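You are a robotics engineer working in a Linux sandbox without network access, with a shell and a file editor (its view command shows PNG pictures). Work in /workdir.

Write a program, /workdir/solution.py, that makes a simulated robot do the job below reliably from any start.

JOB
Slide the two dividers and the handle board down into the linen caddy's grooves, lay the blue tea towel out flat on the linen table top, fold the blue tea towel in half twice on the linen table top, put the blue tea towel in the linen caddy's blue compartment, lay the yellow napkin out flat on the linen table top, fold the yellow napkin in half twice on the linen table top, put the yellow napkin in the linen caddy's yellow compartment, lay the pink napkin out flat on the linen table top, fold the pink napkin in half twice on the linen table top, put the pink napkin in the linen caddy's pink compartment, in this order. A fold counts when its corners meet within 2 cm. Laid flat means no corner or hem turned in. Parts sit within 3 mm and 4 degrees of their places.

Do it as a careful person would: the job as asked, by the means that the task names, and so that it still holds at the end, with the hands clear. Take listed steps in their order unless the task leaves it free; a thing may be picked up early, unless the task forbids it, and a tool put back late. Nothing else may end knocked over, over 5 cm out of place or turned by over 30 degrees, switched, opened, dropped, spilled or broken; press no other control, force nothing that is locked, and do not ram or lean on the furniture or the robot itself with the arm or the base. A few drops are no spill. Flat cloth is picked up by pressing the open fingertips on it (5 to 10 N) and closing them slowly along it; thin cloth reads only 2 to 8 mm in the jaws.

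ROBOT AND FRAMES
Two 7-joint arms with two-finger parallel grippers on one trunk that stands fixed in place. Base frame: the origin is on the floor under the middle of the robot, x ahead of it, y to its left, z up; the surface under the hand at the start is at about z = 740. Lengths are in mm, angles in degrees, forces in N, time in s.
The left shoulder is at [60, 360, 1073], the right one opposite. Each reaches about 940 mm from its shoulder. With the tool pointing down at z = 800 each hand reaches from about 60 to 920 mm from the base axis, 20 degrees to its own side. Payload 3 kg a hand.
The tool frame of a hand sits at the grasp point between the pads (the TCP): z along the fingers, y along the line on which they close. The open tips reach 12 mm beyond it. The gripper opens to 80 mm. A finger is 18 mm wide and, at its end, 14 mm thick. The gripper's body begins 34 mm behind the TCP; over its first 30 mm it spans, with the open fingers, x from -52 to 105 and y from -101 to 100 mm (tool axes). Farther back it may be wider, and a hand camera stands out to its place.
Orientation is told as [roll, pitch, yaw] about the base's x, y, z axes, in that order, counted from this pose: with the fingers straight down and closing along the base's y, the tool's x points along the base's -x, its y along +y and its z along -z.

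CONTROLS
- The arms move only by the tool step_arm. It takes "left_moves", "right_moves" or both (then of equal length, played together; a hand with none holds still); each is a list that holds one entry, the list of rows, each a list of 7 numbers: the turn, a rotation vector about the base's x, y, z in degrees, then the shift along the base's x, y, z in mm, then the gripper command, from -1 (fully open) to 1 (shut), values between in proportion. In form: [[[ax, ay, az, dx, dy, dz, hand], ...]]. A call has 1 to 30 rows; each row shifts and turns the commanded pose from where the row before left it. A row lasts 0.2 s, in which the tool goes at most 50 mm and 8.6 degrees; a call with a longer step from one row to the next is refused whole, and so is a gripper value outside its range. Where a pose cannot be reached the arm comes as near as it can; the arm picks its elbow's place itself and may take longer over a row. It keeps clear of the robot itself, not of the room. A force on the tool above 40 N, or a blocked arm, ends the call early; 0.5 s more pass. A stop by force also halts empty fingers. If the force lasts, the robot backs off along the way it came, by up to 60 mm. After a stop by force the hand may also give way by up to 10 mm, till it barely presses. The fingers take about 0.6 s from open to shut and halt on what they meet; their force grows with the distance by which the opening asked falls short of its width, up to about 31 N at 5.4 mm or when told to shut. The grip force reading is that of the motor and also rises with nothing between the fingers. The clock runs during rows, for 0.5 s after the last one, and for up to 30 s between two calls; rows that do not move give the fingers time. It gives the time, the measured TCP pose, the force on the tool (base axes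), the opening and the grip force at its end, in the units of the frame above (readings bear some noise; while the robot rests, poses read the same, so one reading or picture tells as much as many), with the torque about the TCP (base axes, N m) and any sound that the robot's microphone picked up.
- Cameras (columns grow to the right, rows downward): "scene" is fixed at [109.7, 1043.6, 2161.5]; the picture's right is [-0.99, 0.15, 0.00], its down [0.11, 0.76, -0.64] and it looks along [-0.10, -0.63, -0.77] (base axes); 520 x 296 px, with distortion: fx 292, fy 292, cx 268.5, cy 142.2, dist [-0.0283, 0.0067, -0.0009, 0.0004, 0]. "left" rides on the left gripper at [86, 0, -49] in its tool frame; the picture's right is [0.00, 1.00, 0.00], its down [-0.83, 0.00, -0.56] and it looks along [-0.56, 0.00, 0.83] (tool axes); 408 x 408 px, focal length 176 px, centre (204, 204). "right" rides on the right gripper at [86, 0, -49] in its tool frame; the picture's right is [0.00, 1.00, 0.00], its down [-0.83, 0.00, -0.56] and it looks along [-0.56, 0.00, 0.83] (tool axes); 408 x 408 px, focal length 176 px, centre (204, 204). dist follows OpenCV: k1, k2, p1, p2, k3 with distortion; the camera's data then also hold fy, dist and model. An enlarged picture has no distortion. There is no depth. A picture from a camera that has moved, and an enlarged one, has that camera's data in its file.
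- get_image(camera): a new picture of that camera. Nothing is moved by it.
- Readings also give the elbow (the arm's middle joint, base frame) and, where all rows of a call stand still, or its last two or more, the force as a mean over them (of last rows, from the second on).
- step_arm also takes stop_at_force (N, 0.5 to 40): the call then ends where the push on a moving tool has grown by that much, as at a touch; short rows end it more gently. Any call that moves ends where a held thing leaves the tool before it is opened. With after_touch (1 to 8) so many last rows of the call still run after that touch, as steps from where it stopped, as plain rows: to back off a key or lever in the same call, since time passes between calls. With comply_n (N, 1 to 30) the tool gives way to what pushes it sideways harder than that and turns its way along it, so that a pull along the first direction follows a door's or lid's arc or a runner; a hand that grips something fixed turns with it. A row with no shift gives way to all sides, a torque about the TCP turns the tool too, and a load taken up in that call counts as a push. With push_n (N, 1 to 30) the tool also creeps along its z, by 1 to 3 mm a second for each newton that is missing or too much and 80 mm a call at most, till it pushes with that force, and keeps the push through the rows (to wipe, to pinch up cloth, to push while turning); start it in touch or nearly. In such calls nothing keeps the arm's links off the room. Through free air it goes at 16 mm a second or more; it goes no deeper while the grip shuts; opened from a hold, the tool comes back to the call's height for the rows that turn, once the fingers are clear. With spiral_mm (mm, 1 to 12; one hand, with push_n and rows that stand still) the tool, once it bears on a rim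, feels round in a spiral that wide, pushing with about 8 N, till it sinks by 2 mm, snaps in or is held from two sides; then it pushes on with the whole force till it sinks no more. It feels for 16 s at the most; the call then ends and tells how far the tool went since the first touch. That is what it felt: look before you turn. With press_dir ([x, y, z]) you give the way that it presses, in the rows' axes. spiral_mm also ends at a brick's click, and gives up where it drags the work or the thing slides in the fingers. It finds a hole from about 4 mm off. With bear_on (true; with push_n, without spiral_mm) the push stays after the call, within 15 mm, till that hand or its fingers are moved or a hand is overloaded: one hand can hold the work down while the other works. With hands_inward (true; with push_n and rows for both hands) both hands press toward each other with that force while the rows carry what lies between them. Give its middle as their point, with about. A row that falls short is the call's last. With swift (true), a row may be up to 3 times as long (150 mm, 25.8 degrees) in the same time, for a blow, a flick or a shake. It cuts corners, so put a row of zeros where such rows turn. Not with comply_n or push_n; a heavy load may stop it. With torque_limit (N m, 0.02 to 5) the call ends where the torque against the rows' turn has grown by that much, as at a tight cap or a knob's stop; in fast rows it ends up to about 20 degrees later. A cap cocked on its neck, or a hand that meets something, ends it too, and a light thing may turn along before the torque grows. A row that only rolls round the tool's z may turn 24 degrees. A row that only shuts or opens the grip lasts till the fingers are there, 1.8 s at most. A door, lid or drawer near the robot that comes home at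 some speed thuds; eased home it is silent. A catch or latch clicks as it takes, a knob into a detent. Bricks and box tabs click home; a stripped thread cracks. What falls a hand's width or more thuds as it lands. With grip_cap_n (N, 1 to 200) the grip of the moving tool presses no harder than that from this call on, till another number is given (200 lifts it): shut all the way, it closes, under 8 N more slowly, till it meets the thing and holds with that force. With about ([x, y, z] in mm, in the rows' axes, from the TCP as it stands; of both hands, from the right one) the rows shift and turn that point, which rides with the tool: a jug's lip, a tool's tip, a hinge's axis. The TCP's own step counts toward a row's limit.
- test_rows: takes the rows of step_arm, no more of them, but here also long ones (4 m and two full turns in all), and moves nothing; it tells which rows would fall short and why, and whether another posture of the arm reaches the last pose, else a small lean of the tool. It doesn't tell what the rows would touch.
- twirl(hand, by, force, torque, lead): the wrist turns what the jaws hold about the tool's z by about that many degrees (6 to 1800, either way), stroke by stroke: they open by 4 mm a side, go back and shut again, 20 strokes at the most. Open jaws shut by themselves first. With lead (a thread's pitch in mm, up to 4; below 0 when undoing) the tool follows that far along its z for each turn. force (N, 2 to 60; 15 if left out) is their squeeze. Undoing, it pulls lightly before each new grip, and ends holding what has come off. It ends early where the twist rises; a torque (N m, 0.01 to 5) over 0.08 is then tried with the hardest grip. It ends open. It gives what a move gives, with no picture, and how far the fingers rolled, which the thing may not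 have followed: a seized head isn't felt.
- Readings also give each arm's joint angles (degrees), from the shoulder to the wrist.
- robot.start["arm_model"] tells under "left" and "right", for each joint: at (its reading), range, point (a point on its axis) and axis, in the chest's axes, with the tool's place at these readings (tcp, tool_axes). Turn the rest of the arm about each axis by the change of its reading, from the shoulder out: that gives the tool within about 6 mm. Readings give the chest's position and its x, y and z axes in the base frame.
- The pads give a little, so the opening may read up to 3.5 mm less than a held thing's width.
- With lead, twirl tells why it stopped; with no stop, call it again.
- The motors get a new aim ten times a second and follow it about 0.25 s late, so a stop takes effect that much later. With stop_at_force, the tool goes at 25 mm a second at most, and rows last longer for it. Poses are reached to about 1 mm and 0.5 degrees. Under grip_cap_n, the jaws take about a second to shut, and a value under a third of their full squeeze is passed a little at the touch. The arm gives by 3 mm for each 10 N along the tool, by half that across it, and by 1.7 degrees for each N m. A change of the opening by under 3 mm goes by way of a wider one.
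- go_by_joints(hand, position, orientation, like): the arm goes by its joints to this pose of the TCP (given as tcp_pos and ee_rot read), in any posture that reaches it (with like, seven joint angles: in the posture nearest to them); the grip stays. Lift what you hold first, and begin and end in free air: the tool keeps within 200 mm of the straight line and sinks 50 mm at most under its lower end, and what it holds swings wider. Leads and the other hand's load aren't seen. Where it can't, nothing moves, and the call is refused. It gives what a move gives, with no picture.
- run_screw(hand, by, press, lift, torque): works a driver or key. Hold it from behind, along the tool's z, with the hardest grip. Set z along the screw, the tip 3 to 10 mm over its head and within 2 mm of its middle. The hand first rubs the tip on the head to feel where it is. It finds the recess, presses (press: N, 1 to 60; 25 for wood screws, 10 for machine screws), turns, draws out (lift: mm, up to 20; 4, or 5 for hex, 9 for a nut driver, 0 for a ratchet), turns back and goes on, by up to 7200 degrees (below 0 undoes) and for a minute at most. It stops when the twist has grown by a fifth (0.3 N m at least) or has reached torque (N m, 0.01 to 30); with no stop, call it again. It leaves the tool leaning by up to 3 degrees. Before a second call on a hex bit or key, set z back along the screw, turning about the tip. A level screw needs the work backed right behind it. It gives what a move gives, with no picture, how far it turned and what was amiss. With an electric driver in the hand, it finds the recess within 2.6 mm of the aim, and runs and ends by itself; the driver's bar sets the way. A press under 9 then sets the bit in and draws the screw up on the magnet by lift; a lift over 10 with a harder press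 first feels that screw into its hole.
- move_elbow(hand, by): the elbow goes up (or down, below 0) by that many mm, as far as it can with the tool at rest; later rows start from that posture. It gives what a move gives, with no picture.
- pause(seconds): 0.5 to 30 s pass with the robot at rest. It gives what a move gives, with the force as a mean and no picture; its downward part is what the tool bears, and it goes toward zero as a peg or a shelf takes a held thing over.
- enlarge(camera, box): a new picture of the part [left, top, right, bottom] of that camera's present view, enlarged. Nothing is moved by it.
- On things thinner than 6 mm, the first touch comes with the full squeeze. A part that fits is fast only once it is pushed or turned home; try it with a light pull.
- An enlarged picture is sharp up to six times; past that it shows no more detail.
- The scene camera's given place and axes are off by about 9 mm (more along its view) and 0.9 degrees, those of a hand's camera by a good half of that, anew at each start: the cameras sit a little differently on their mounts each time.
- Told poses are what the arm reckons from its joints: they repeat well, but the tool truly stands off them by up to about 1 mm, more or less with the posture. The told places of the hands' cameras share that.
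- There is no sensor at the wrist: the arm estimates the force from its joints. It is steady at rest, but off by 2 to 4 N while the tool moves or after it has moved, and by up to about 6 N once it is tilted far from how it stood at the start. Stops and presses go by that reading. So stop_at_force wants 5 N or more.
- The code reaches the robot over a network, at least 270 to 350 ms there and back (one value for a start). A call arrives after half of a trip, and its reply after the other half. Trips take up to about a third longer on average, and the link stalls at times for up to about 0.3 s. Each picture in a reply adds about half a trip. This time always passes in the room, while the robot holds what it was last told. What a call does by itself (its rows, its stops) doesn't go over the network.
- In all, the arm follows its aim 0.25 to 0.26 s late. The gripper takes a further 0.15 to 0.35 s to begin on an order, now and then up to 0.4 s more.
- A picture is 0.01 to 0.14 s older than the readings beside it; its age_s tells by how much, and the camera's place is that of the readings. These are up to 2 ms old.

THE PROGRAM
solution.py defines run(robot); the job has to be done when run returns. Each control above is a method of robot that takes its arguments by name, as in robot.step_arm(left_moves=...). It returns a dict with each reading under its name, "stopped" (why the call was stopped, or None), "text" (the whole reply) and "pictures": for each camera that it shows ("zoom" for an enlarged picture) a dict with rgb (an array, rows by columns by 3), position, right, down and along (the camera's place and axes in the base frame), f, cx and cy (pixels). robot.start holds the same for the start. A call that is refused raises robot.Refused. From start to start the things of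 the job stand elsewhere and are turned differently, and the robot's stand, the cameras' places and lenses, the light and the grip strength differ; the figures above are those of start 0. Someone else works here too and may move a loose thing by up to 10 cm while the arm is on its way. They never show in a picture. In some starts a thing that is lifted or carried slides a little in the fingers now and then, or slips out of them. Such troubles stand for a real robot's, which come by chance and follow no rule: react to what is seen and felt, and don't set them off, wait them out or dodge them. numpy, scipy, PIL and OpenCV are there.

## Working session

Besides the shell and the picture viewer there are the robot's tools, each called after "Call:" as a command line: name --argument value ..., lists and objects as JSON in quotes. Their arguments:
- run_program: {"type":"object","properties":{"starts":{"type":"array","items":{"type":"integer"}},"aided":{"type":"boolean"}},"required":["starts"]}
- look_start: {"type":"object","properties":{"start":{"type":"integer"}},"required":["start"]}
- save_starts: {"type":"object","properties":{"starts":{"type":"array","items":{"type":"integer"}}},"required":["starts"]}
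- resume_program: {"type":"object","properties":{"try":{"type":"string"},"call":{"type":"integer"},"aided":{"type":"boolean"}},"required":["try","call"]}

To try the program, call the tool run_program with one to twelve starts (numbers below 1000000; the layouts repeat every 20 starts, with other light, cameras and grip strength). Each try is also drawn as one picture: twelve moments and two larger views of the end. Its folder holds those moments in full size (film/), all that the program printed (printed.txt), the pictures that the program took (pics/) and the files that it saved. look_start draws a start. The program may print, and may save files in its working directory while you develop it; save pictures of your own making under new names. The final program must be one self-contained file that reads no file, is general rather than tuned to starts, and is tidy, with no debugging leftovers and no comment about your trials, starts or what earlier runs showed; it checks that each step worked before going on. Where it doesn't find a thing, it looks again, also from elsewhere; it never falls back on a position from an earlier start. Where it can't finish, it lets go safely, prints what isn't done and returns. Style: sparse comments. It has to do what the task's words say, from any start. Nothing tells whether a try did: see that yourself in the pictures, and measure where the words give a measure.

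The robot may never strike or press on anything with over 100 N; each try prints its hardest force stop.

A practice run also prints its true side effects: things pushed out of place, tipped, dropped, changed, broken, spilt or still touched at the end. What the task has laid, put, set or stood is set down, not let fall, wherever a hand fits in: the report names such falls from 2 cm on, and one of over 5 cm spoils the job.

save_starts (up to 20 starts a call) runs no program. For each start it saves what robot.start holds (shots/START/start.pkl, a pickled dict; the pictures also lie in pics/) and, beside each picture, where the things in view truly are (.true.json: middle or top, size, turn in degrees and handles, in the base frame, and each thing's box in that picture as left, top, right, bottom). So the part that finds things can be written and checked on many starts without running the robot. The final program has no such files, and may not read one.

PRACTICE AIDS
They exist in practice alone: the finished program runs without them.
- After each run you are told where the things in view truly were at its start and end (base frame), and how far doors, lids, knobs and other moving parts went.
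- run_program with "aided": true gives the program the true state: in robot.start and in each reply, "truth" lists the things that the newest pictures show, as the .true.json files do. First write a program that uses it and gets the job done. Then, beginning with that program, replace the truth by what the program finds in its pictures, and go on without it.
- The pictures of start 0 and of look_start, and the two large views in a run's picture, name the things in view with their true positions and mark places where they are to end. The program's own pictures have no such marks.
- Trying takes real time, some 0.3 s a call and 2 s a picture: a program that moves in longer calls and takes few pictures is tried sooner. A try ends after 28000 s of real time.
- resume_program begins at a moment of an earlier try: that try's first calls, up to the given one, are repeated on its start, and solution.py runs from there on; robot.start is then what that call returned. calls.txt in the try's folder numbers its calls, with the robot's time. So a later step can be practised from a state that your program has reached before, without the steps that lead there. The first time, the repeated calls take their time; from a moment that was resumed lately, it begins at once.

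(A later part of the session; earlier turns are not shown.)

```bash
cd /workdir; sed -n 1,520p src/d_cloth.py
```

```text
Cloth = namedtuple('Cloth', 'name colour long short')
CLOTHS = (Cloth('blue tea towel', 'blue', 393.0, 258.0),
          Cloth('yellow napkin', 'yellow', 251.0, 251.0),
          Cloth('pink napkin', 'pink', 251.0, 251.0))
Grasp = namedtuple('Grasp', 'score ends whole side')
Oblong = namedtuple('Oblong', 'middle facing depth width corners')
NEAREST = 245.0
PINCH = 40.0
OVERHANG = 22.0
TIME_LIMIT = 3300.0
OVERVIEW = vec(200, 255)
STOWING_TURNS = ((0, 0), (0, -9), (0, 8), (0, 14), (0, 20), (180, 0), (180, 14), (180, 26), (180, 32))


def pair(middle, line, gap, z, out=0.0, back=0.0, opening=None):
    """Way points for both hands back to back on a line, leaning apart and leaning back."""
    ways = {}
    for hand in HANDS:
        outward = along(line) * SIDE[hand]
        turn = leaning(leaning(SQUARE_ON[hand] + (0, 0, line - 90), -outward, out), along(line + 90), back)
        ways[hand] = Way(raised(middle + outward * gap / 2, z), turn, opening)
    return ways


def chain(*stops):
    return {hand: [stop[hand] for stop in stops] for hand in stops[0]}


def backed(grips, by):
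    return {hand: way._replace(at=way.at - tool_axes(way.turn)[:, 2] * by) for hand, way in grips.items()}


def clearance(grips):
    """How near the middle lines of the two hands' bodies and cameras come to each other."""
    spine = np.r_[np.linspace((0, -101, -50), (0, 101, -50), 15), np.linspace((0, 0, -50), (95, 0, -50), 7)]
    left, right = (way.at + spine @ tool_axes(way.turn).T for way in grips.values())
    return np.linalg.norm(left[:, None] - right, axis=-1).min()


def skim_length(hang):
    """How far the hands go while they lay hanging cloth down: its hem must trail before it takes weight."""
    return 130 + (hang - 49) / 0.8


def fingertips(spots, x, z, lean, opening=None):
    """Way points with the fingers tipped forwards and the end of the rear pad at this x and height."""
    ways = {}
    for hand, y in spots.items():
        turn = leaning(SQUARE_ON[hand], vec(1, 0), lean)
        _, closing, fingers = tool_axes(turn).T
        ways[hand] = Way(vec(x, y, TABLE + z) - TIP * fingers + closing * np.sign(closing[0]) * (opening or 0) / 2, turn, opening)
    return ways


def oblong(shape):
    """The rectangle that an outline follows; its depth lies in the direction that faces away from the robot."""
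    box = cv2.boxPoints(cv2.minAreaRect(shape.contour)).astype(float)
    box = box[np.argsort([heading(p - box.mean(0)) for p in box])]
    lines = []
    for a, b in zip(box, np.roll(box, -1, 0)):
        way = unit(b - a)
        on, off = (shape.points - a) @ way, (shape.points - a) @ across(way)
        near = shape.points[(on > 12) & (on < norm(b - a) - 12) & (np.abs(off) < 30)]
        line = cv2.fitLine(near.astype(np.float32), cv2.DIST_HUBER, 0, 0.01, 0.01).ravel() if len(near) > 20 else np.r_[way, a]
        lines.append((line[2:], line[:2]))
    corners = np.array([p + u * np.linalg.lstsq(np.array([u, -v]).T, q - p, rcond=None)[0][0]
                        for (p, u), (q, v) in zip(np.roll(lines, 1, 0), lines)], float)
    corners = min((np.roll(corners, k, 0) for k in range(4)), key=lambda c: abs(heading(c[1] + c[2] - c[0] - c[3])))
    deep, wide = (SQUARE.T @ corners) / 2
    return Oblong(corners.mean(0), heading(deep - across(wide)), norm(deep), norm(wide), corners)


def spans(shape, frame, corner):
    """The depth and width of an outline at one corner of its rectangle, counted from the opposite sides."""
    near = shape.points[np.linalg.norm(shape.points - frame.corners[corner], axis=1) < 45] - frame.corners[corner - 2]
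    sides = [unit(frame.corners[corner - k] - frame.corners[corner - 2]) for k in ((1, 3) if corner % 2 else (3, 1))]
    return vec(*(np.abs(near @ across(side)).max(initial=0) for side in sides))


class Linen:
    """Lays out, folds and stows one cloth."""

    def __init__(self, cloth, arms, eyes, table, fixtures):
        self.cloth, self.arms, self.eyes, self.table, self.fixtures = cloth, arms, eyes, table, fixtures
        self.diagonal = np.hypot(cloth.long, cloth.short)
        self.random = np.random.default_rng(0)
        self.lane = self.left = self.place = self.plan = self.wood = self.room = None
        self.tail, self.missed = vec(0, 0), []

    def obstacles(self):
        grid = np.stack(np.meshgrid(*(np.linspace(-half - 6, half + 6, 25) for half in HOLDER)), -1).reshape(-1, 2)
        return np.concatenate([self.fixtures(), raised(placed(self.table.holder, grid), HOLDER_TOP)])

    def glance(self, middle, half):
        """Takes a picture of this part of the table from above."""
        middle = vec(max(middle[0], self.table.front - 16 + half[0]), middle[1])
        hand = 'left' if middle[1] > 40 else 'right'
        camera = (min(middle[0], 700), middle[1] + 20 * SIDE[hand], TABLE + np.clip(1.85 * max(half), 300, 470))
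        self.eyes.go(hand, camera, SQUARE_ON[hand] + (0, 12, 0))
        self.plan, self.wood = self.eyes.plan(hand, middle - half, middle + half), self.eyes.wood[hand]

    def outline(self, cloth):
        """The outline of a cloth in the last picture, or None."""
        x, y = np.moveaxis(self.plan.xy, -1, 0)
        outline = self.plan.outline(cloth_mask(self.plan, cloth.colour, self.wood) & (x > self.table.front - 4) & (y > self.table.right))
        return Shape(outline) if outline is not None and cv2.contourArea(outline.astype(np.float32)) > 3000 else None

    def choose_lane(self):
        """Clears a lane between the caddy and the other cloths, as near the robot's middle as it can be."""
        table, half = self.table, self.cloth.long / 2
        needed = table.right + self.cloth.long + 50
        for attempt in range(4):
            self.glance((table.front + 260, table.right + 560), vec(280, 255))
            others = [shape for shape in map(self.outline, CLOTHS[CLOTHS.index(self.cloth) + 1:]) if shape]
            near = [(point, shape) for shape in others for point in shape.points if point[0] < table.back - 20]
            point, shape = min(near, key=lambda item: item[0][1], default=((0, table.right + 780), None))
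            if point[1] > needed or attempt == 3:
                break
            self.shove(point + unit(shape.middle - point) * 40, needed - point[1] + 30)
        self.left, own = point[1], self.outline(self.cloth)
        self.lane = max(table.right + half + 25, min(self.left - half - 20, max(0, table.right + half + 70)))
        self.place = vec(table.front + 170, self.lane) if own is None or own.middle[1] < self.lane + 180 else own.middle

    def shove(self, spot, by):
        """Presses on a cloth that lies in the way and slides it to the left."""
        grip = {'left': Way(raised(spot, DOWN + 3), SQUARE_ON['left'], 30)}
        self.arms.travel(backed(grip, 110))
        if self.reachable(grip):
            self.touch_down(grip, 6)
            self.arms.shift(grip, (0, by, 0), step=15, push_n=6)
        self.arms.rise()

    def look(self, half=OVERVIEW):
        """The cloth's outline, looking elsewhere when it is not where it was left."""
        table = self.table
        elsewhere = [vec(table.front + x, table.right + y) for x in (190, 420) for y in (220, 600)]
        for middle in (self.place, *elsewhere):
            for _ in range(3):
                self.glance(middle, half)
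                shape, half = self.outline(self.cloth), np.maximum(half, OVERVIEW) + (25, 0)
                if shape is None:
                    break
                low, high = shape.points.min(0), shape.points.max(0)
                middle = (low + high) / 2
                if (low > self.plan.xy[3, 3]).all() and (high < self.plan.xy[-4, -4]).all():
                    break
            if shape is not None:
                self.place = shape.middle
                self.map_room(shape)
                return shape
        if self.fetch():
            return self.look()
        raise Failed(f'the {self.cloth.name} is not to be seen')

    def map_room(self, shape):
        """How far inside the cloth each point lies, where a fingertip can reach the table."""
        free = cv2.fillPoly(np.zeros(self.plan.seen.shape, np.uint8), [np.int32(shape.points - self.plan.low)[:, ::-1]], 1)
        holder = placed(self.table.holder, SQUARE * (HOLDER + 18))
        cv2.fillPoly(free, [np.int32(holder - self.plan.low)[:, ::-1]], 0)
        free[self.plan.xy[..., 1] < self.table.right + 18] = 0
        self.room = cv2.distanceTransform(free, cv2.DIST_L2, 5) - cv2.distanceTransform(1 - free, cv2.DIST_L2, 5)

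    def bite(self, target, closing, swings):
        """The pinch nearest to a point with both fingertips on the cloth: its cost, place and swing."""
        steps = np.arange(-72, 73, 2.0)
        spots = target + np.stack(np.meshgrid(steps, steps), -1)
        base = np.linalg.norm(spots - target, axis=-1) + 10 * np.maximum(NEAREST - spots[..., 0], 0)
        for miss in self.missed:
            base += 2 * np.maximum(14 - np.linalg.norm(spots - miss, axis=-1), 0)

        def room(points):
            return np.nan_to_num(sample(self.room, (points - self.plan.low + 0.5)[..., ::-1]), nan=-50)

        bites = []
        for swing in swings:
            tip = along(closing + swing) * PINCH / 2
            lack = 11 - np.min([room(spots + tip), room(spots - tip), room(spots) - 7], 0)
            cost = base + 0.2 * abs(swing) + 5 * np.maximum(lack, 0)
            bites.append((cost.min(), spots[np.unravel_index(cost.argmin(), cost.shape)], swing))
        return min(bites, key=lambda bite: bite[0])

    def holds(self, hands=HANDS):
        return all(self.arms.width(hand) > 0.8 for hand in hands)

    def reachable(self, grips, *then):
        obstacles = self.obstacles()
        if any(touches(obstacles, way, way.opening) for way in grips.values()):
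            return False
        return self.arms.can(chain(backed(grips, 110), grips, *then), 50, 8.5)

    def stand_off(self):
        """Takes the empty hands up and apart."""
        arms = self.arms
        low = {hand: Way(arms.at(hand), arms.turn(hand)) for hand in HANDS if arms.at(hand)[2] < CLEAR - 20}
        if low:
            arms.move(backed(low, 100))
        gap = arms.at('left') - arms.at('right')
        if norm(gap) < 220:
            arms.move({hand: Way(arms.at(hand) + SIDE[hand] * (unit(gap) * 40 + (0, 80, 0)) + (0, 0, 30)) for hand in HANDS})

    def touch_down(self, grips, force=7):
        """Presses the open fingertips on the cloth; true if they got there."""
        arms = self.arms
        for stop in (backed(grips, 110), backed(grips, 28)):
            if arms.move(stop) and any(arms.off(hand, stop[hand]) > 12 for hand in grips):
                return False
            if any(arms.off(hand, stop[hand]) > 4 for hand in grips):
                arms.move(stop)
        arms.move(backed(grips, 1.5), step=5, stop_at_force=10)
        arms.press(grips, force)
        return all(arms.at(hand)[2] < way.at[2] + 12 for hand, way in grips.items())

    def gather(self, hands):
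        """Draws the pressed fingertips together along the cloth."""
        arms = self.arms
        for _ in range(3):
            widths = {hand: arms.width(hand) for hand in hands}
            count = int(max(widths.values()) / 10)
            ladders = {hand: np.linspace(width, min(width, 9), count + 1)[1:] for hand, width in widths.items()}
            if not count or not arms.follow({h: [Way(opening=w) for w in ladders[h]] for h in hands}, push_n=7, rest=2):
                break
        arms.follow({hand: [Way(arms.at(hand) + (0, 0, 3)), Way(opening=SHUT)] for hand in hands})
        if max(arms.width(hand) for hand in hands) > 6:
            arms.grip(hands, SHUT, rest=2)

    def pinch(self, grips):
        """Gathers the cloth between the fingers; true if all these hands hold it."""
        arms = self.arms
        if self.touch_down(grips):
            self.gather(grips)
            if self.holds(grips):
                self.missed = []
                return True
        self.missed += [way.at[:2] for hand, way in grips.items() if not 0.8 < arms.width(hand) < 12]
        arms.grip(grips, PINCH, rest=1)
        self.stand_off()
        return False

    def let_go(self, hands, onward=(0, 0)):
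        self.arms.grip(hands, 26, rest=1)
        self.arms.shift(hands, (*onward, 45), step=15)
        self.arms.rise()

    def put_down(self):
        """Lowers whatever the hands still hold onto the middle of the lane and lets go."""
        arms, middle = self.arms, vec(self.table.front + 170, self.lane)
        arms.rise(TABLE + 200)
        gap = np.clip(norm(arms.at('left') - arms.at('right')), 130, 0.8 * self.cloth.long)
        arms.follow(chain(*[pair(middle, 90, gap, TABLE + z, 8) for z in (self.cloth.short, 40)]), step=25)
        self.let_go(HANDS)
        self.place, self.tail = middle, vec(0, 0)

    def lay(self, ways, step, within=60):
        """Carries the cloth through these way points; if that is cut short, puts it down and gives false."""
        self.arms.follow(ways, step=step)
        arrived = all(self.arms.off(hand, stops[-1]) < within for hand, stops in ways.items())
        if not arrived:
            self.put_down()
        return arrived

    def tighten(self, lift, most):
        """Lifts the cloth and draws the hands apart till it is taut; gives their distance, or None if it was lost."""
        arms = self.arms
        if arms.follow(chain(*lift), step=38, rest=2) and self.holds():
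            arms.move(lift[-1])
        if not self.holds() or any(arms.off(hand, lift[-1][hand]) > 60 for hand in HANDS):
            return self.put_down()
        spare = (most - (arms.at('left') - arms.at('right'))[1]) / 2
        taut = arms.move({h: Way(arms.at(h) + (0, SIDE[h] * spare, 0)) for h in HANDS}, step=12, stop_at_force=6)
        if not self.holds():
            return self.put_down()
        return (arms.at('left') - arms.at('right'))[1] - (6 if taut else 0)

    def sweep(self, gap, track):
        """Way points for both hands side by side, from (x, y, height, lean) points."""
        out = np.interp(gap, (130, 220), (12, 0))
        return chain(*[pair(vec(x, y), 90, gap, TABLE + z, out, lean) for x, y, z, lean in track])

    def grain(self, start, end, inward):
        """1 where the stripes run along this edge, -1 where they run across it."""
        grey = cv2.GaussianBlur(self.plan.rgb[..., 0], (0, 0), 1.2)
        points = np.linspace(start, end, 40)[3:-3, None] + inward * np.arange(12, 40, 2)[:, None]
        i, j = np.clip((points - self.plan.low).astype(int), 0, np.array(grey.shape) - 1).reshape(-1, 2).T
        slope = np.stack(np.gradient(grey), -1)[i, j]
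        over, on = ((slope @ inward) ** 2).sum(), ((slope @ across(inward)) ** 2).sum()
        return (over - on) / (over + on + 1e-6)

    def rating(self, shape, corner):
        """How likely a corner of the outline is a free corner of the cloth; those that hung lowest are."""
        behind = (shape.points @ self.tail).max() - corner.at @ self.tail
        misses = sum(norm(corner.at - miss) < 60 for miss in self.missed)
        quality = corner.quality if corner.at[0] > self.table.front + 4 else -0.1
        return (0.15 + quality) * (0.3 + 0.7 * np.exp(-behind / 130)) * 0.5 ** misses

    def edge_grasps(self, shape, corner, sense):
        """Ways to hold a corner and the straight edge that leaves it in this sense, each with its promise."""
        cloth, end = self.cloth, shape.points[corner.ends[sense < 0]]
        partners = [c.at for c in shape.corners if c is not corner and norm(c.at - end) < 30 and c.quality > 0.15]
        end = partners[0] if partners else end
        length, way = norm(end - corner.at), unit(end - corner.at)
        lengthwise = cloth.long == cloth.short or self.grain(corner.at, end, across(way) * sense) > -0.2
        side = cloth.long if lengthwise else cloth.short
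        missing = side - length
        if lengthwise and -25 < missing < 50:
            # A shortfall is a hem turned in at one end, which only opens if the fingers keep off it.
            inset = 0 if partners and missing < 12 else max(missing, 10) + 14
            hung_lower = (corner.at - end) @ self.tail > 100
            yield 2.0 if inset else 3.0, (corner.at + way * inset * (not hung_lower), end - way * inset), True
        for spare in (30, 70, 120):
            reach = min(length, side) - spare
            promise = 1.4 * reach / side if not lengthwise else (0.3 + 0.9 * reach / side) * (0.6 if partners else 1)
            yield promise, (corner.at, corner.at + way * reach), False

    def grasps(self, shape):
        """Pairs of points to lift the cloth by: a corner with one of its edges, or else two corners."""
        found = []
        for corner in shape.corners:
            rating = self.rating(shape, corner)
            for sense in (1, -1):
                found += [Grasp(rating * promise, ends, whole, 1) for promise, ends, whole in self.edge_grasps(shape, corner, sense)]
            for other in shape.corners:
                promise = 0.25 + 0.25 * norm(other.at - corner.at) / self.cloth.long
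                found.append(Grasp(min(rating, self.rating(shape, other)) * promise, (corner.at, other.at), False, 0))
        return [grasp for grasp in found if norm(np.subtract(*grasp.ends)) > 130]

    def hoist(self, grips, x, z):
        """Way points that lift two pinched points and turn the line between them across the lane."""
        left, right = (grips[hand].at[:2] for hand in HANDS)
        middle, line, gap = (left + right) / 2, wrap(heading(left - right), 90), norm(left - right) - 8
        stops = [{hand: Way(raised(way.at, TABLE + 90), way.turn) for hand, way in grips.items()}]
        for part in (1 / 3, 2 / 3, 1):
            stops.append(pair(middle + (vec(x, self.lane) - middle) * part, line + (90 - line) * part, gap,
                              TABLE + 90 + (z - 90) * min(1, 1.5 * part), abs(line - 90) * (1 - part) / 5))
        return stops

    def stance(self, grasp):
        """Grips for both hands on these two points, or None if they cannot get there."""
        ends = sorted(grasp.ends, key=lambda end: -end[1])
        for left, right in (ends, ends[::-1]):
            line = wrap(heading(left - right), 90)
            swings = [s for s in ((0,) if grasp.whole else (0, 30, -30, 60, -60)) if abs(line + s - 90) < 108]
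            if abs(line - 90) > 108:
                continue
            bites = {hand: self.bite(end, line + 90, swings) for hand, end in zip(HANDS, (left, right))}
            if max(bite[0] for bite in bites.values()) > (55 if grasp.whole else 90):
                continue
            for out in (-3, 10, 18, -13):
                grips = {hand: pair(spot, line + swing, 0, DOWN, out, 0, PINCH)[hand] for hand, (_, spot, swing) in bites.items()}
                roomy = clearance(grips) > np.interp(abs(line - 90), (40, 80), (110, 170))
                if roomy and self.reachable(grips, *self.hoist(grips, self.table.front + 120, 300)):
                    return grips
        return None

    def spread(self, grips):
        """Stretches the held edge and draws the cloth over the table's front edge onto the table."""
        arms, table, cloth, top = self.arms, self.table, self.cloth, 10 + 0.85 * self.diagonal
        gap = self.tighten(self.hoist(grips, table.front + 90, top), self.diagonal)
        if not gap:
            return
        gap, y, far = min(gap, 2 * (self.lane - table.right - 35)), self.lane, table.back - 30
        if gap < cloth.long - 110 and cloth.long > 300:
            far, beside = table.front + 356, self.lane - table.holder[1]
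            y = table.holder[1] + np.copysign(max(abs(beside), 45), beside)
        ends = [(far - less, y, 38, lean) for less, lean in ((0, 8), (0, -14), (30, -14), (60, -14))]
        end = next((end for end in ends if arms.can(self.sweep(gap, [end]))), ends[-1])
        for near, lean, low in ((table.front - 34, 25, 0.6 * cloth.short), (table.front - 26, 45, 0.6 * cloth.short), (NEAREST, 25, top - 60)):
            track = [(near, y, top, lean), (near, y, low, lean), (near + 140, y, max(90, low - 70), 25)]
            if arms.can(self.sweep(gap, track)):
                break
        if self.lay(self.sweep(gap, track + [end]), 38, 130):
            self.let_go(HANDS, (10, 0))
            self.place = vec((table.front + far) / 2 + 20, y)

    def smooth(self, grips):
        """Lays the cloth down towards the robot, lets the held hem hang out, and draws it back."""
        arms, table, cloth, y = self.arms, self.table, self.cloth, self.lane
        hang, far, near = cloth.short - 15, table.back - 20, max(NEAREST, table.front - 14)
        lift = self.hoist(grips, far, hang + 15)
        if not arms.can(chain(*lift), 50, 8.5):
            lift = self.hoist(grips, table.front + 120, 300) + lift[-1:]
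        gap = self.tighten(lift, cloth.long)
        track = [(far - 15, y, hang, 0), (far - 80, y, hang - 32, 0), (near + 48, y, 55, 10), (near, y, 38, 15)]
        if not gap or not self.lay(self.sweep(gap, track), 24):
            return
        arms.grip(HANDS, 50, rest=3)
        arms.rise()
        hem = near + cloth.short - 64
        if self.touch_down(pair(vec(hem - 45, y), 90, cloth.long - 80, DOWN, -3, 0, 20), 6):
            for _ in range(3):
                if not arms.shift(HANDS, (table.front + 246 - arms.at('right')[0], 0, 0), step=15, push_n=6):
                    break
                arms.press(HANDS, 6)
        arms.rise()
        self.place = vec(table.front + 170, y)

    def run_of(self, hand):
        """Where this hand begins and ends when it draws the cloth out along the lane."""
        return np.clip(self.lane + SIDE[hand] * self.diagonal * vec(0.5, -0.47), self.table.right + 45, self.left - 45)

    def draw_out(self, hand):
        """Lifts what this hand has pinched and draws it out along the lane."""
        (first, last), side, turn = self.run_of(hand), SIDE[hand], SQUARE_ON[hand]
        x, top = self.table.front + 146, TABLE + self.diagonal
        if self.lay({hand: [Way(raised(self.arms.at(hand), TABLE + 0.6 * self.diagonal)), Way((x, first, top), turn),
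                            Way((x, first - side * 110, top - 70)), Way((x, last, TABLE + 40), turn)]}, 40):
            self.let_go([hand])
            self.place, self.tail = vec(x, self.lane), vec(0, side)

    def trail(self, shape):
        """Draws the cloth out by one corner."""
        arms = self.arms
        corners = sorted(shape.corners, key=lambda c: -self.rating(shape, c) * self.random.uniform(0.7, 1))
        inner = [(shape.middle + (point - shape.middle) * 0.6, heading(point - shape.middle)) for point in shape.points[::40]]
        for target, closing in [(c.at, heading(c.inward)) for c in corners] + inner:
            cost, spot, swing = self.bite(target, closing, (0, 30, -30, 60, -60))
            for hand in sorted(HANDS, key=lambda h: -SIDE[h] * spot[1]) if cost < 80 else ():
                side, other = SIDE[hand], OTHER[hand]
                grip = {hand: Way(raised(spot, DOWN), closing_along(hand, closing + swing), PINCH + 4)}
                arms.move({other: arms.make_room(other, side * min(side * self.run_of(hand)[1], side * spot[1]))})
                if self.reachable(grip):
                    if self.pinch(grip):
                        self.draw_out(hand)
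                    return
        for hand in HANDS:
            arms.unwind(hand)

    def turn_out(self, shape, corner):
        """Opens a turned-in corner: one fingertip pins the cloth while the other strokes outwards over the crease."""
        arms = self.arms
        crease = shape.points[np.linalg.norm(shape.points - corner, axis=1).argmin()]
        depth = norm(crease - corner)
        outward = unit(unit(corner - shape.middle) + (corner - crease) / 12)
        pin, stroke = crease - outward * (depth + 22), min(78, 1.6 * depth + 30)
        for hand in sorted(HANDS, key=lambda h: -SIDE[h] * corner[1]):
            grip = {hand: Way(raised(pin, DOWN - 1), closing_along(hand, heading(outward)), 4)}
            arms.travel(backed(grip, 110))
            if self.reachable(grip, {hand: Way(grip[hand].at + raised(outward, 0) * stroke / 2)}):
                if self.touch_down(grip, 5):
                    at = arms.at(hand)
                    arms.follow({hand: [Way(at + raised(outward, 0) * (w - 4) / 2, None, w) for w in np.arange(10, stroke, 6)]}, rest=2)
                return arms.rise()

    def is_flat(self, shape):
        frame, cloth = oblong(shape), self.cloth
        sides = np.linalg.norm(frame.corners - np.roll(frame.corners, -1, 0), axis=1)
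        return (np.abs(sides - (cloth.short, cloth.long) * 2).max() < 9 and shape.area > 0.95 * cloth.long * cloth.short
                and min(shape.depth(corner) for corner in frame.corners) > -7
                and abs(frame.facing) < 20 and norm(frame.middle - (self.table.front + 170, self.lane)) < 70)

    def ears(self, shape):
        """How deeply each corner of a nearly spread cloth is turned in, for those that are."""
        if shape.area < 0.8 * self.cloth.long * self.cloth.short:
            return {}
        return {k: -shape.depth(corner) for k, corner in enumerate(oblong(shape).corners) if -55 < shape.depth(corner) <= -7}

    def shortest_hem(self, shape):
        """The grasp that stretches a hem with a tuck in it: the one that falls shortest of the hem across from it."""
        corners = oblong(shape).corners
        sides = np.linalg.norm(corners - np.roll(corners, -1, 0), axis=1)
        k = np.argmin(sides - np.roll(sides, 2))
        return Grasp(20, (corners[k], corners[k - 3]), sides[k] > self.cloth.long - 60, 0)

    def best_grasp(self, shape, stale, ear):
        """The most promising grasp in reach and its grips; an ear that lies underneath calls for the edge across from it."""
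        def promise(grasp):
            opposite = ear is not None and grasp.whole and (np.mean(grasp.ends, 0) - shape.middle)[0] * (ear - shape.middle)[0] < -6000
            return grasp.score * (5 if opposite else 1) * self.random.lognormal(0, 0.02 + 0.08 * stale)

        for hand in HANDS:
            self.arms.poise(hand, 30)
        grasps = self.grasps(shape)
        if stale % 3 == 2 and shape.area > 0.96 * self.cloth.long * self.cloth.short:
            grasps.append(self.shortest_hem(shape))
        for grasp in sorted(grasps, key=promise, reverse=True)[:16]:
            grips = self.stance(grasp)
            if grips:
                return grasp, grips
        return None, None

    def lay_flat(self):
        """Spreads the cloth again and again till it lies flat; gives its rectangle."""
        best, stale, stroked = 0.0, 0, {}
        while self.arms.now['time_s'] < TIME_LIMIT:
            shape = self.look()
            if self.is_flat(shape):
                return oblong(shape)
            ears, cover = self.ears(shape), shape.area / (self.cloth.long * self.cloth.short)
            yielding = [k for k, depth in ears.items() if depth < 0.7 * stroked.get(k, np.inf)]
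            if yielding:
                stroked[yielding[0]] = ears[yielding[0]]
                self.turn_out(shape, oblong(shape).corners[yielding[0]])
                continue
            ear = oblong(shape).corners[max(ears, key=ears.get)] if ears and cover > 0.93 else None
            stale = 0 if cover > 1.08 * best else stale + 1
            best, grips = max(best, cover), None
            if stale < (9 if cover > 0.8 else 5) and abs(shape.middle[1] - self.lane) < 170:
                grasp, grips = self.best_grasp(shape, stale, ear)
            if not grips:
                self.trail(shape)
                best, stale, stroked = 0.0, 0, {}
            elif self.pinch(grips):
                flip = ear is not None and ear[0] > shape.middle[0] + 60 > np.mean(grasp.ends, 0)[0] + 120
                smooth = grasp.whole and cover > 0.64 and not flip
                holder = min(HANDS, key=lambda hand: norm(grips[hand].at[:2] - grasp.ends[0]))
                self.tail, stroked = vec(1, 0) if smooth else vec(-1, 0.4 * SIDE[holder] * grasp.side), {}
                (self.smooth if smooth else self.spread)(grips)
        raise Failed(f'the {self.cloth.name} would not lie flat')

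    def doubling(self, flat, line, end, out):
        """Grips on the cloth's middle line, way points that lift it by them, and those that lay it down doubled."""
        hang, gap = (self.cloth.long - PINCH) / 2 + 12, flat.depth - 60
        start = -skim_length(hang)

        def stop(run, height, back):
            return pair(end + (0, run - start / 2 - 12), line, gap, TABLE + height, out, back if line else -back)

        lift = [pair(flat.middle, line + flat.facing, gap, TABLE + hang + 35, out), stop(start, hang + 25, 20)]
        lay = [stop(start + 25, hang + 4, 20), stop(start + 130, hang - 20, 20), stop(0, 29, 17)]
```

```bash
cd /workdir; sed -n 520,740p src/d_cloth.py; cat exp/k5.py; cat exp/k2.py; cat exp/k0.py
```

```text
        lay = [stop(start + 25, hang + 4, 20), stop(start + 130, hang - 20, 20), stop(0, 29, 17)]
        return pair(flat.middle, line + flat.facing, gap, DOWN, out, 0, PINCH), lift, lay

    def line_up(self, flat):
        """Brings the arms into postures in which they can make the first fold; gives its way points, or None."""
        arms = self.arms
        for line, flare in ((0, 70), (180, 70), (0, 130), (180, 130), (0, 10)):
            arms.rise()
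            arms.follow(chain(pair(flat.middle, 90, 400, TABLE + 280, 5, 0, PINCH),
                              pair(flat.middle, 50 + line * 4 / 9, 330, TABLE + 240, 10)))
            for hand in HANDS:
                arms.poise(hand, flare)
            for margin in (21, 46):
                for out in (8, 14, 2):
                    end = vec(self.table.front + margin + self.cloth.short / 2, self.lane)
                    grips, lift, lay = self.doubling(flat, line, end, out)
                    if self.reachable(grips, *lift, *lay):
                        return grips, lift, lay
        return None

    def measure(self, middle, size, corners):
        """The rectangle that the folded cloth covers, or None if layers stick out at the corners that should meet."""
        self.place = middle
        shape = self.look(size / 2 + 45)
        found = oblong(shape)
        excess = np.max([spans(shape, found, corner) for corner in corners], 0) - size
        neat = (excess < (4, 4.5) + size * (0.028, 0.02)).all() and max(size - (found.depth, found.width)) < 7
        return found if neat and min(shape.depth(found.corners[corner]) for corner in corners) > -14 else None

    def fold_once(self, flat):
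        """Lifts the flat cloth by its middle line and lays it down doubled, fold to the left; gives its rectangle, or None."""
        arms = self.arms
        ways = self.line_up(flat)
        if ways is None or not self.pinch(ways[0]):
            return None
        _, lift, lay = ways
        arms.follow(chain(*lift), step=25, rest=2)
        if not self.holds() or any(arms.off(hand, lift[-1][hand]) > 15 for hand in HANDS):
            return self.put_down()
        if not self.lay(chain(*lay), 15):
            return None
        fold = (arms.at('left') + arms.at('right'))[:2] / 2
        self.let_go(HANDS, (0, 25))
        self.stand_off()
        self.tail = vec(0, -1)
        return self.measure(fold + (0, 15 - flat.width / 4), vec(flat.depth, flat.width / 2), (0, 1))

    def clasping(self, spots, lean):
        """Way points in which the rear fingers come up from under an overhanging hem and raise it."""
        tilt = np.radians(lean)
        opening = min(78, 35 / np.sin(tilt))
        deep = opening * np.sin(tilt) - 7
        track = ((-OVERHANG - 8, 40), (-OVERHANG - 8, -deep), (-max(6, OVERHANG - 0.7 * deep * np.tan(tilt)), -deep), (-10, -3), (-3, 3))
        return [fingertips(spots, self.table.front + x, z, lean, opening) for x, z in track]

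    def edge_lean(self, spots):
        """Brings the hands over the table's front edge; gives the greatest lean at which they can clasp there."""
        arms = self.arms
        arms.travel(fingertips(spots, self.table.front + 106, 130, 10, 40))
        for flare in (30, 120):
            for hand in spots:
                arms.poise(hand, flare)
            for lean in (38, 31, 25, 20, 16, 12):
                if arms.can(chain(*self.clasping(spots, lean)), 50, 8.5):
                    return lean
        raise Failed("the table's front edge is out of reach")

    def slide(self, hem, inward, length, y):
        """Presses on the folded cloth and slides it till this hem overhangs the table's front edge."""
        arms, inset = self.arms, np.clip(length / 2, 62, 85)
        goal = vec(self.table.front - OVERHANG - 3 + inset, y)
        for hand in ('right', 'left'):
            grip = {hand: Way(raised(hem + along(inward) * inset, DOWN), SQUARE_ON[hand] + (0, 0, inward), 40)}
            arms.travel(backed(grip, 110))
            if self.reachable(grip, {hand: Way(raised(goal, DOWN), SQUARE_ON[hand])}) and self.touch_down(grip, 6):
                arms.move({hand: Way(raised(goal, arms.at(hand)[2]), SQUARE_ON[hand])}, step=12, least=int(abs(inward) / 5) + 1)
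                arms.rise()
                self.place = vec(self.table.front + length / 2, y)
                return True
        return False

    def clasp(self, hem, inward, length, width):
        """Takes all the layers of a hem between the fingers; gives the hands' places along the edge, or None."""
        arms, y = self.arms, np.clip(20, self.table.right + 140, self.left - 140)
        if not self.slide(hem, inward, length, y):
            return None
        spots = {'left': y + width / 2 - 30, 'right': y - width / 2 + 30} if width > 160 else {'right': y}
        lean = self.edge_lean(spots)
        ways = self.clasping(spots, lean)
        arms.move(ways[0])
        arms.follow(chain(*ways[1:]), step=8, least=2)
        for _ in range(3):
            opening = max(arms.width(hand) for hand in spots)
            closing = [fingertips(spots, self.table.front - 3, 3, lean, w) for w in np.linspace(opening, 9, int(opening / 7))[1:]]
            if not closing or not arms.follow(chain(*closing), least=2):
                break
        arms.grip(spots, SHUT, rest=2)
        if self.holds(spots):
            return spots
        arms.grip(spots, 40, rest=1)
        self.stand_off()
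        return None

    def arc(self, spots, track):
        """Way points for clasping hands, from (distance from the front edge, height, lean) points."""
        return chain(*[fingertips(spots, self.table.front + x, z, lean) for x, z, lean in track])

    def far_hem(self, strip):
        """How far from the front edge the half that stays on the table ends, or None if that is not seen."""
        corner = vec(self.table.front + strip.depth - OVERHANG, self.place[1] - strip.width / 2)
        plan = self.eyes.plan('right', corner + (-55, 8), corner + (45, 100), TABLE + 3)
        mask = cloth_mask(plan, self.cloth.colour, self.eyes.wood['right']) > 0
        ends = np.where(mask, plan.xy[..., 0], 0).max(0)[mask[5] & plan.seen[-5] & ~mask[-5]]
        return np.median(ends) - self.table.front if len(ends) > 30 else None

    def fold_again(self, strip):
        """Turns the near end of the doubled cloth over onto its far end; gives the packet, or None."""
        reach = strip.depth / 2 - OVERHANG
        spots = self.clasp(strip.corners[[0, 3]].mean(0), strip.facing, strip.depth, strip.width)
        if not spots or not self.lay(self.arc(spots, ((6, 16, 18), (0.45 * reach, 0.5 * reach, 8), (reach - 16, reach - 20, 0))), 12):
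            return None
        far = self.far_hem(strip) or strip.depth - OVERHANG - 8
        # What is missing between the edge and the far hem is in the jaws, and falls forwards when they open.
        end = far - (strip.depth - far) + 2
        if not self.lay(self.arc(spots, ((end / 2 + 22, end / 2 - 14, -8), (end - 40, 40, -16), (end, 18, -20))), 12):
            return None
        self.let_go(spots, (15, 0))
        self.tail = vec(1, 0)
        packet = self.measure(vec(self.table.front + far - strip.depth / 4, self.place[1]), vec(strip.depth / 2, strip.width), (1,))
        return None if packet is None or self.dog_eared(packet) else packet

    def dog_eared(self, packet):
        """True if a slanting edge crosses the top layer at the corner where the hems meet."""
        corner = packet.corners[1]
        self.eyes.go('right', raised(corner + (8, -48), TABLE + 174), SQUARE_ON['right'] + (0, 12, 0))
        view = self.eyes.close_up('right', raised(corner + (-12, 12) + 45 * SQUARE, TABLE + 4))
        grid = np.stack(np.meshgrid(np.arange(-45, -6, 0.5), np.arange(13, 45, 0.5), indexing='ij'), -1)
        light = cv2.GaussianBlur(view.rgb.max(-1).astype(np.float32), (0, 0), 2.5)
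        light = np.log(sample(light, view.pixel(raised(placed(vec(*corner, packet.facing), grid), TABLE + 6))) + 8)
        return (np.abs(light[:, 5:] - light[:, :-5]) > 0.2).sum() > 80

    def stowing(self, length, yaw, tilt):
        """Way points that draw the hanging packet over the caddy's wall and lay it in its compartment."""
        caddy, hang = self.table.caddy, length - OVERHANG + TIP
        x, final = COMPARTMENTS[self.cloth.colour][0] - max(tilt, 0) / 4, np.interp(length, (126, 196), (10 - max(tilt - 14, 0) / 2, 15))
        track = ((160, hang + 70, 0, 0), (140, hang + 35, 0, 0), (70, 0.8 * hang + 25, 10, 0.5), (10, 0.55 * hang + 20, 15, 1),
                 (31 - length / 2, 41, final, 1))
        return [Way(raised(placed(caddy, (x, -y)), TABLE + z),
                    leaning(leaning(vec(0, 0, caddy[2] + yaw), along(caddy[2] - 90), lean), along(caddy[2]), tilt * (part if tilt < 0 else 1)))
                for y, z, lean, part in track]

    def in_caddy(self, middle, half):
        """Looks at this part of the caddy; gives the points, in its frame, that have the cloth's colour."""
        caddy, (patch, contrast) = self.table.caddy, COMPARTMENTS[self.cloth.colour]
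        middle, wood = placed(caddy, (middle, 0)), self.eyes.wood['right']
        self.eyes.go('right', (min(middle[0], 740), middle[1] - 20, TABLE + max(340, 1.6 * half)), SQUARE_ON['right'] + (0, 12, 0))
        plan = self.eyes.plan('right', middle - (half, 190), middle + (half, 190), FLOOR + 4)
        mask = cloth_mask(plan, self.cloth.colour, wood) & ((chroma(plan.rgb) - wood - GREEN) @ contrast > 0.5 * contrast @ contrast)
        points = plan.xy[cv2.morphologyEx(mask, cv2.MORPH_CLOSE, np.ones((13, 13))) > 0] - caddy[:2]
        return points @ np.array([along(caddy[2]), along(caddy[2] + 90)]).T - (patch, 0)

    def stowed(self, packet):
        """True if the cloth lies inside its compartment and is still as long and wide as the packet was."""
        points = self.in_caddy(COMPARTMENTS[self.cloth.colour][0], 140)
        outside = (np.abs(points) > (86, 126)).any(1).sum()
        widths = np.histogram(points[:, 1], np.arange(-130, 131, 2))[0] / 2
        widths = widths[widths > 2 * PATCH[0] + 9]
        return outside < 150 and abs(2 * len(widths) - packet.width) < 18 and abs(np.median(widths) - packet.depth) < 14

    def fetch(self):
        """Takes the cloth back to the lane if any of it lies in or on the caddy; true if it did."""
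        arms, caddy, patch = self.arms, self.table.caddy, COMPARTMENTS[self.cloth.colour][0]
        for _ in range(5):
            points = self.in_caddy(0, 300)
            points = points[(np.abs(points + (patch, 0)) < CADDY + (0, 55)).all(1) & (points[:, 1] < CADDY[1])]
            loose = points[(np.abs(points) > PATCH + 5).any(1)]
            if len(loose) < 600:
                break
            spots = points[::37]
            spots = spots[np.argsort(np.linalg.norm(spots - loose.mean(0), axis=1) + self.random.uniform(0, 25, len(spots)))]
            grips = ({'right': Way(raised(placed(caddy, spot + (patch, 0)), DOWN + 8), vec(0, tilt, caddy[2] + yaw), 60)}
                     for spot in spots[::5][:30] for yaw, tilt in ((0, 0), (0, -10), (180, 0)))
            grip = next(filter(self.reachable, grips), None)
            if grip and self.pinch(grip):
                arms.move({'left': arms.make_room('left', self.run_of('right')[1])})
                self.draw_out('right')
                return True
        return False

    def stow(self, packet):
        """Carries the packet into its compartment by the side where its hems meet; true if it lies there."""
        arms, table, hang = self.arms, self.table, packet.width - OVERHANG
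        table.refind_caddy()
        routes = (self.stowing(packet.width, *turn) for turn in STOWING_TURNS)
        route = next((r for r in routes if not touches(self.fixtures(), r[-1], 26) and arms.can({'right': r})), None)
        if route is None:
            raise Failed(f'the {self.cloth.colour} compartment is out of reach')
        spots = self.clasp(packet.corners[:2].mean(0), packet.facing + 90, packet.width, packet.depth)
        if not spots:
            return False
        track = ((6, 16, 18), (0.35 * hang, 0.5 * hang, 5), (0.7 * hang, hang, 0), (0.7 * hang, hang + 70, 0))
        if not self.lay(self.arc(spots, track), 20):
            return False
        if self.lay({'right': [route[0]] * 3}, 25) and self.lay({'right': route[1:]}, 15):
            self.let_go(spots, along(table.caddy[2] + 90) * 15)
        if self.stowed(packet):
            return True
        self.fetch()
        return False

    def put_away(self):
        """Takes the cloth through all its steps; where one of them spoils it, they begin again."""
        self.choose_lane()
        for _ in range(7):
            strip = self.fold_once(self.lay_flat())
            packet = strip and self.fold_again(strip)
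            if packet and self.stow(packet):
                return self.table.filled.append(self.cloth.colour)
        raise Failed(f'the {self.cloth.name} would not fold neatly')
def dump_boards(a, e, T, F, truth):
    ts = sorted([t for t in truth if 'board' in t['name'] or 'div' in t['name']], key=lambda t: t['centre'][0])
    T.holder = vec(*ts[1]['centre'][:2], wrap(ts[1]['yaw'] + 90, 0, 180))
    a.move({'left': a.make_room('left', 150)})
    for t, b in zip(ts, BOARDS):
        place = vec(*t['centre'][:2], t['yaw']); h = 'right'
        for lean in (0, 6, 12, 18):
            hold = F.hold_at(h, place, IN_HOLDER, b.height - 7, lean, 20); up = Way(hold.at - tool_axes(hold.turn)[:, 2] * 30 + (0, 0, 70), hold.turn, 28)
            if a.can({h: [up, hold]}): break
        a.follow({h: [up, Way(hold.at - tool_axes(hold.turn)[:, 2] * 30), hold, Way(), Way(opening=SHUT)]}, step=30)
        a.follow({h: [Way(hold.at + (0, 0, 40)), Way(hold.at + (-40, 0, 140)), Way((400, T.right - 450, 900), SQUARE_ON[h]), Way(opening=40)]})
def dump_cloth(a, T, truth, cloth):
    c = vec(*things(cloth.name, truth)[0]['centre']); h = 'left' if cloth is CLOTHS[1] else 'right'
    a.travel({h: Way((*c[:2], 860), vec(0, 0, 0), 80)}); a.move({h: Way((*c[:2], 758))}); a.grip([h], SHUT); a.shift([h], (0, 0, 300))
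    a.move({h: Way((max(300, T.front - 200), -SIDE[h] * -700 if h == 'left' else T.right - 480, 1050), SQUARE_ON[h])}); a.grip([h], 80)
def run(robot):
    robot = Spy(robot); D.cap = CAP; k = layout(robot); which = WHICH(k); log('layout', k); truth = robot.start['truth']
    a = Arms(robot); e = Eyes(robot, a)
    try:
        T = Table(a, e); F = Fitter(a, e, T); [F.fit(b) for b in BOARDS]
        for c in CLOTHS[:which]: dump_cloth(a, T, truth, c)
        Linen(CLOTHS[which], a, e, T, F.obstacles).put_away()
    except Failed as f: log('FAILED', f)
    except Exception:
        import traceback; log(traceback.format_exc()[-700:])
    log('END')

CAP = 800; WHICH = lambda k: 1 if k in (9, 19, 14, 18, 6) else 2
def tb(board): return things('white divider' if board.height == 40 else 'caddy handle board')
hook(Fitter, 'find', None, tag('find')); hook(Fitter, 'rescue', lambda s, r, *a: log('rescued', r), lambda s, b, p, k: log('rescue', b.name, p.round()))
hook(Fitter, 'slide_in', lambda s, r, *a: None if r else log('NOT IN', [s.arms.width(h) for h in HANDS])); hook(Fitter, 'drag_clear', None, lambda s, p: log('drag'))
hook(Fitter, 'fit', lambda s, r, b: log('seated', b.name))
def tb(board): return things('white divider' if board.height == 40 else 'caddy handle board')
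hook(Fitter, 'find', None, tag('find')); hook(Fitter, 'rescue', None, lambda s, b, p, k: log('rescue', b.name, p.round()))
hook(Fitter, 'slide_in', lambda s, r, *a: None if r else log('NOT IN', [s.arms.width(h) for h in HANDS]))
hook(Fitter, 'fit', lambda s, r, b: log('seated', b.name, 'holder', s.table.holder.round(), [t['centre'] for t in things('slotted holder')]))
_run = run
def run(robot):
    robot = Spy(robot); D.cap = 2250; D.k = layout(robot) if D.truth else 0; log('layout', D.k)
    try: _run(robot)
    except Exception:
        import traceback; log(traceback.format_exc()[-700:]); raise
    log('END')
    s = getattr(D, 'linen', None)
    if s and D.t < D.cap - 200 and len(s.table.filled) == 3:
        try:
            s = Linen(CLOTHS[D.k % 3], s.arms, s.eyes, s.table, s.fixtures); s.lane, s.left = D.lane; s.place = vec(s.table.front + 170, s.lane)
            D.cap += 200; log('fetched', s.fetch(), cs(s.cloth.name)); s.look()
        except Exception:
            import traceback; log(traceback.format_exc()[-500:])

def peek(s):
    A = s.arms; p = A.at('right'); A.move({'right': Way(p, vec(0, 0, 0))}, step=25, least=16)
    target, turn = p + (-30, 0, -25), leaning(SQUARE_ON['left'], vec(0, -1), 48)
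    way = Way(target + (0, 260, 25) - tool_axes(turn) @ CAMERA_AT, turn, 80)
    if A.can({'left': [way]}):
        A.move({'left': way}); D.tag = 'under'
        v = s.eyes.close_up('left', [p + (x, 0, z) for x in (-85, 30) for z in (25, -90)]); cv2.imwrite('s%03d_under.png' % D.n, np.ascontiguousarray(v.rgb[..., ::-1]))
        log('  under', D.n, gaps(s), rel(s, 0, p[:2])); A.move({'left': A.make_room('left', p[1])})
    else: log('  no peek', way.at.round())
D.stage = None
def stage(v):
    def f(*a): D.stage = v
    return f
hook(Linen, 'stow', stage(None), stage(0))
def on_lay(s, r, *a):
    if D.stage is not None and r:
        D.stage += 1
        try:
            if D.stage == 1: shot(s, 'right', 'top'); peek(s)
            if D.stage == 3: shot(s, 'right', 'low')
        except Exception:
            import traceback; log(traceback.format_exc()[-500:])
hook(Linen, 'lay', on_lay)
hook(Linen, 'clasp', lambda s, r, *a: shot(s, 'right', 'clasped') if r and D.stage == 0 else None)
def on_find(s, r, b, f):
    t = min(tb(b), key=lambda t: norm(np.subtract(t['centre'][:2], r[:2])), default=None)
    if t is None or t['tilt'] > 12 or f: log('find', r.round(), t and (t['centre'], t['yaw'], t['tilt']))
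hook(Fitter, 'find', on_find); hook(Fitter, 'take_again', lambda s, r, h, w: log('again', h))
hook(Linen, 'choose_lane', lambda s, r: setattr(D, 'lane', (s.lane, s.left)))
def C(s):
    t = things(s.cloth.name); return np.array(t[0]['own_corners']) if t else None
def op(s):
    t = things(s.cloth.name); return t[0]['lies_open'] if t else -1
def gaps(s):
    c = C(s); return c is not None and np.round([norm(c[i] - c[j]) for i, j in ((0, 1), (1, 2), (2, 3), (3, 0), (0, 2), (1, 3))]).astype(int).tolist()
def ob(o): return o and f'mid {o.middle.round()} f {o.facing:.0f} d {o.depth:.0f} w {o.width:.0f}'
def on_look(s, sh, *a):
    if D.t > D.cap: raise Failed('too long')
    D.last = (s.plan, sh, f'{s.cloth.colour[0]} {op(s)}', D.n); draw(s.plan, sh, s.cloth.name, [], D.last[2])
    pickle.dump(dict(mount=s.eyes.mount, wood=s.eyes.wood, caddy=s.table.caddy, front=s.table.front, holder=s.table.holder), open('cal.pkl', 'wb'))
    log('look', D.n, s.cloth.colour, f'area {sh.area / s.cloth.long / s.cloth.short:.2f} open {op(s)}')
def pre_pinch(s, grips):
    draw(D.last[0], D.last[1], s.cloth.name, [g.at for g in grips.values()], D.last[2])
def rel(s, facing, origin):
    c = C(s)
    return c is not None and np.round(np.c_[(c[:, :2] - origin) @ along(facing), (c[:, :2] - origin) @ along(facing + 90), c[:, 2] - 740]).astype(int).tolist()
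hook(Linen, 'look', on_look, tag('look'))
hook(Linen, 'pinch', None, pre_pinch)
hook(Linen, 'gather', lambda s, r, g: log(' pinch', s.holds(g), [(h[0], s.arms.width(h), int(w.turn[2]), round(float(s.arms.at(h)[2]))) for h, w in g.items()], D.pressed), lambda s, g: setattr(D, 'pressed', [(round(float(s.arms.force(h)[2])), round(float(s.arms.at(h)[2]), 1)) for h in g]))
hook(Linen, 'stance', lambda s, r, g: log(' grasp', round(float(g.score), 2), int(norm(np.subtract(*g.ends))), 'whole' * bool(g.whole), 'edge' * g.side, 'OK' if r else 'no'))
hook(Linen, 'touch_down', lambda s, r, g, *a: None if r else log(' NO TOUCH', [(s.arms.at(h), w.at, s.arms.force(h)[2]) for h, w in g.items()]))
hook(Linen, 'tighten', lambda s, r, *a: log(' taut', r and round(r), [s.arms.width(h) for h in HANDS]))
hook(Linen, 'dog_eared', lambda s, r, *a: log(' EAR') if r else None, tag('corner')); hook(Linen, 'shortest_hem', None, lambda s, *a: log(' tuck'))
hook(Linen, 'stowing', None, lambda s, l, y, t: log(' route', y, t))
for n in ('turn_out', 'spread', 'smooth', 'trail', 'put_down'): hook(Linen, n, None, lambda s, *a, n=n: log(' ' + n))
hook(Linen, 'choose_lane', lambda s, r: log('LANE', s.cloth.colour, round(s.lane), 'right', round(s.table.right), 'front', round(s.table.front)), tag('lane'))
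def on_flat(s, r, sh):
    if sh.area < .9 * s.cloth.long * s.cloth.short: return
    o = oblong(sh); log('FLAT' if r else 'not flat', ob(o), np.linalg.norm(o.corners - np.roll(o.corners, -1, 0), axis=1).round(), np.round([sh.depth(c) for c in o.corners]), 'true', gaps(s), rel(s, o.facing, o.middle))
hook(Linen, 'is_flat', on_flat)
def on_measure(s, r, middle, size, corners):
    sh = D.last[1]; o = oblong(sh); log('FOLD', bool(r), ob(o), 'excess', *[(spans(sh, o, c) - size).round() for c in corners], np.round([sh.depth(c) for c in o.corners]), 'true', gaps(s), rel(s, o.facing, o.middle))
    if len(corners) == 1 and D.close:
        c = raised(o.corners[1] + (-12, 12), TABLE + 4); D.tag = 'corner'; s.eyes.go('right', c + (20, -60, 170), SQUARE_ON['right'] + (0, 12, 0))
        v = s.eyes.close_up('right', [c + (x, y, 0) for x in (-45, 45) for y in (-45, 45)]); cv2.imwrite('s%03d_corner.png' % D.n, np.ascontiguousarray(v.rgb[..., ::-1]))
D.close = False
hook(Linen, 'measure', on_measure); hook(Linen, 'shove', None, lambda s, p, by: log('shove', p.round(), round(by)))
def shot(s, h, name):
    p = s.arms.at(h); D.tag = name; v = s.eyes.close_up(h, [p + (x, y, z) for x in (-75, 60) for y in (-70, 70) for z in (20, -25)])
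    cv2.imwrite('s%03d_%s.png' % (D.n, name), np.ascontiguousarray(v.rgb[..., ::-1])); log(' ', name, s.arms.width(h), gaps(s), rel(s, 0, p[:2]))
hook(Linen, 'edge_lean', lambda s, r, w: log(' station', r, np.round(list(w.values()))))
hook(Linen, 'far_hem', lambda s, r, w: log(' far', r and round(r), 'depth', round(w.depth), 'true', rel(s, 0, vec(s.table.front, s.place[1]))), tag('far'))
hook(Linen, 'fetch', None, lambda s: log(' fetch'))
hook(Linen, 'clasp', lambda s, r, *a: log(' clasp', bool(r), [s.arms.width(h) for h in HANDS]))
hook(Linen, 'line_up', lambda s, r, f: log(' line_up', r and [(w.at.round(), w.turn.round()) for w in r[2][-1].values()]))
hook(Linen, '__init__', lambda s, *a: setattr(D, 'linen', s))
hook(Arms, 'poise', None, lambda s, h, f=0: log(' poise', f) if h == 'left' and f not in (30, 70) else None)
def on_stowed(s, r, packet):
    c = placed(s.table.caddy, (COMPARTMENTS[s.cloth.colour][0], 0)); p = D.points; w = np.histogram(p[:, 1], np.arange(-130, 131, 2))[0] / 2; w = w[w > 109]
    log('STOW', r, 'out', (np.abs(p) > (86, 126)).any(1).sum(), 2 * len(w) - round(packet.width), len(w) and round(np.median(w) - packet.depth), gaps(s), rel(s, 0, c))
hook(Linen, 'stowed', on_stowed, tag('stowed')); hook(Linen, 'in_caddy', lambda s, r, *a: setattr(D, 'points', r))
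```

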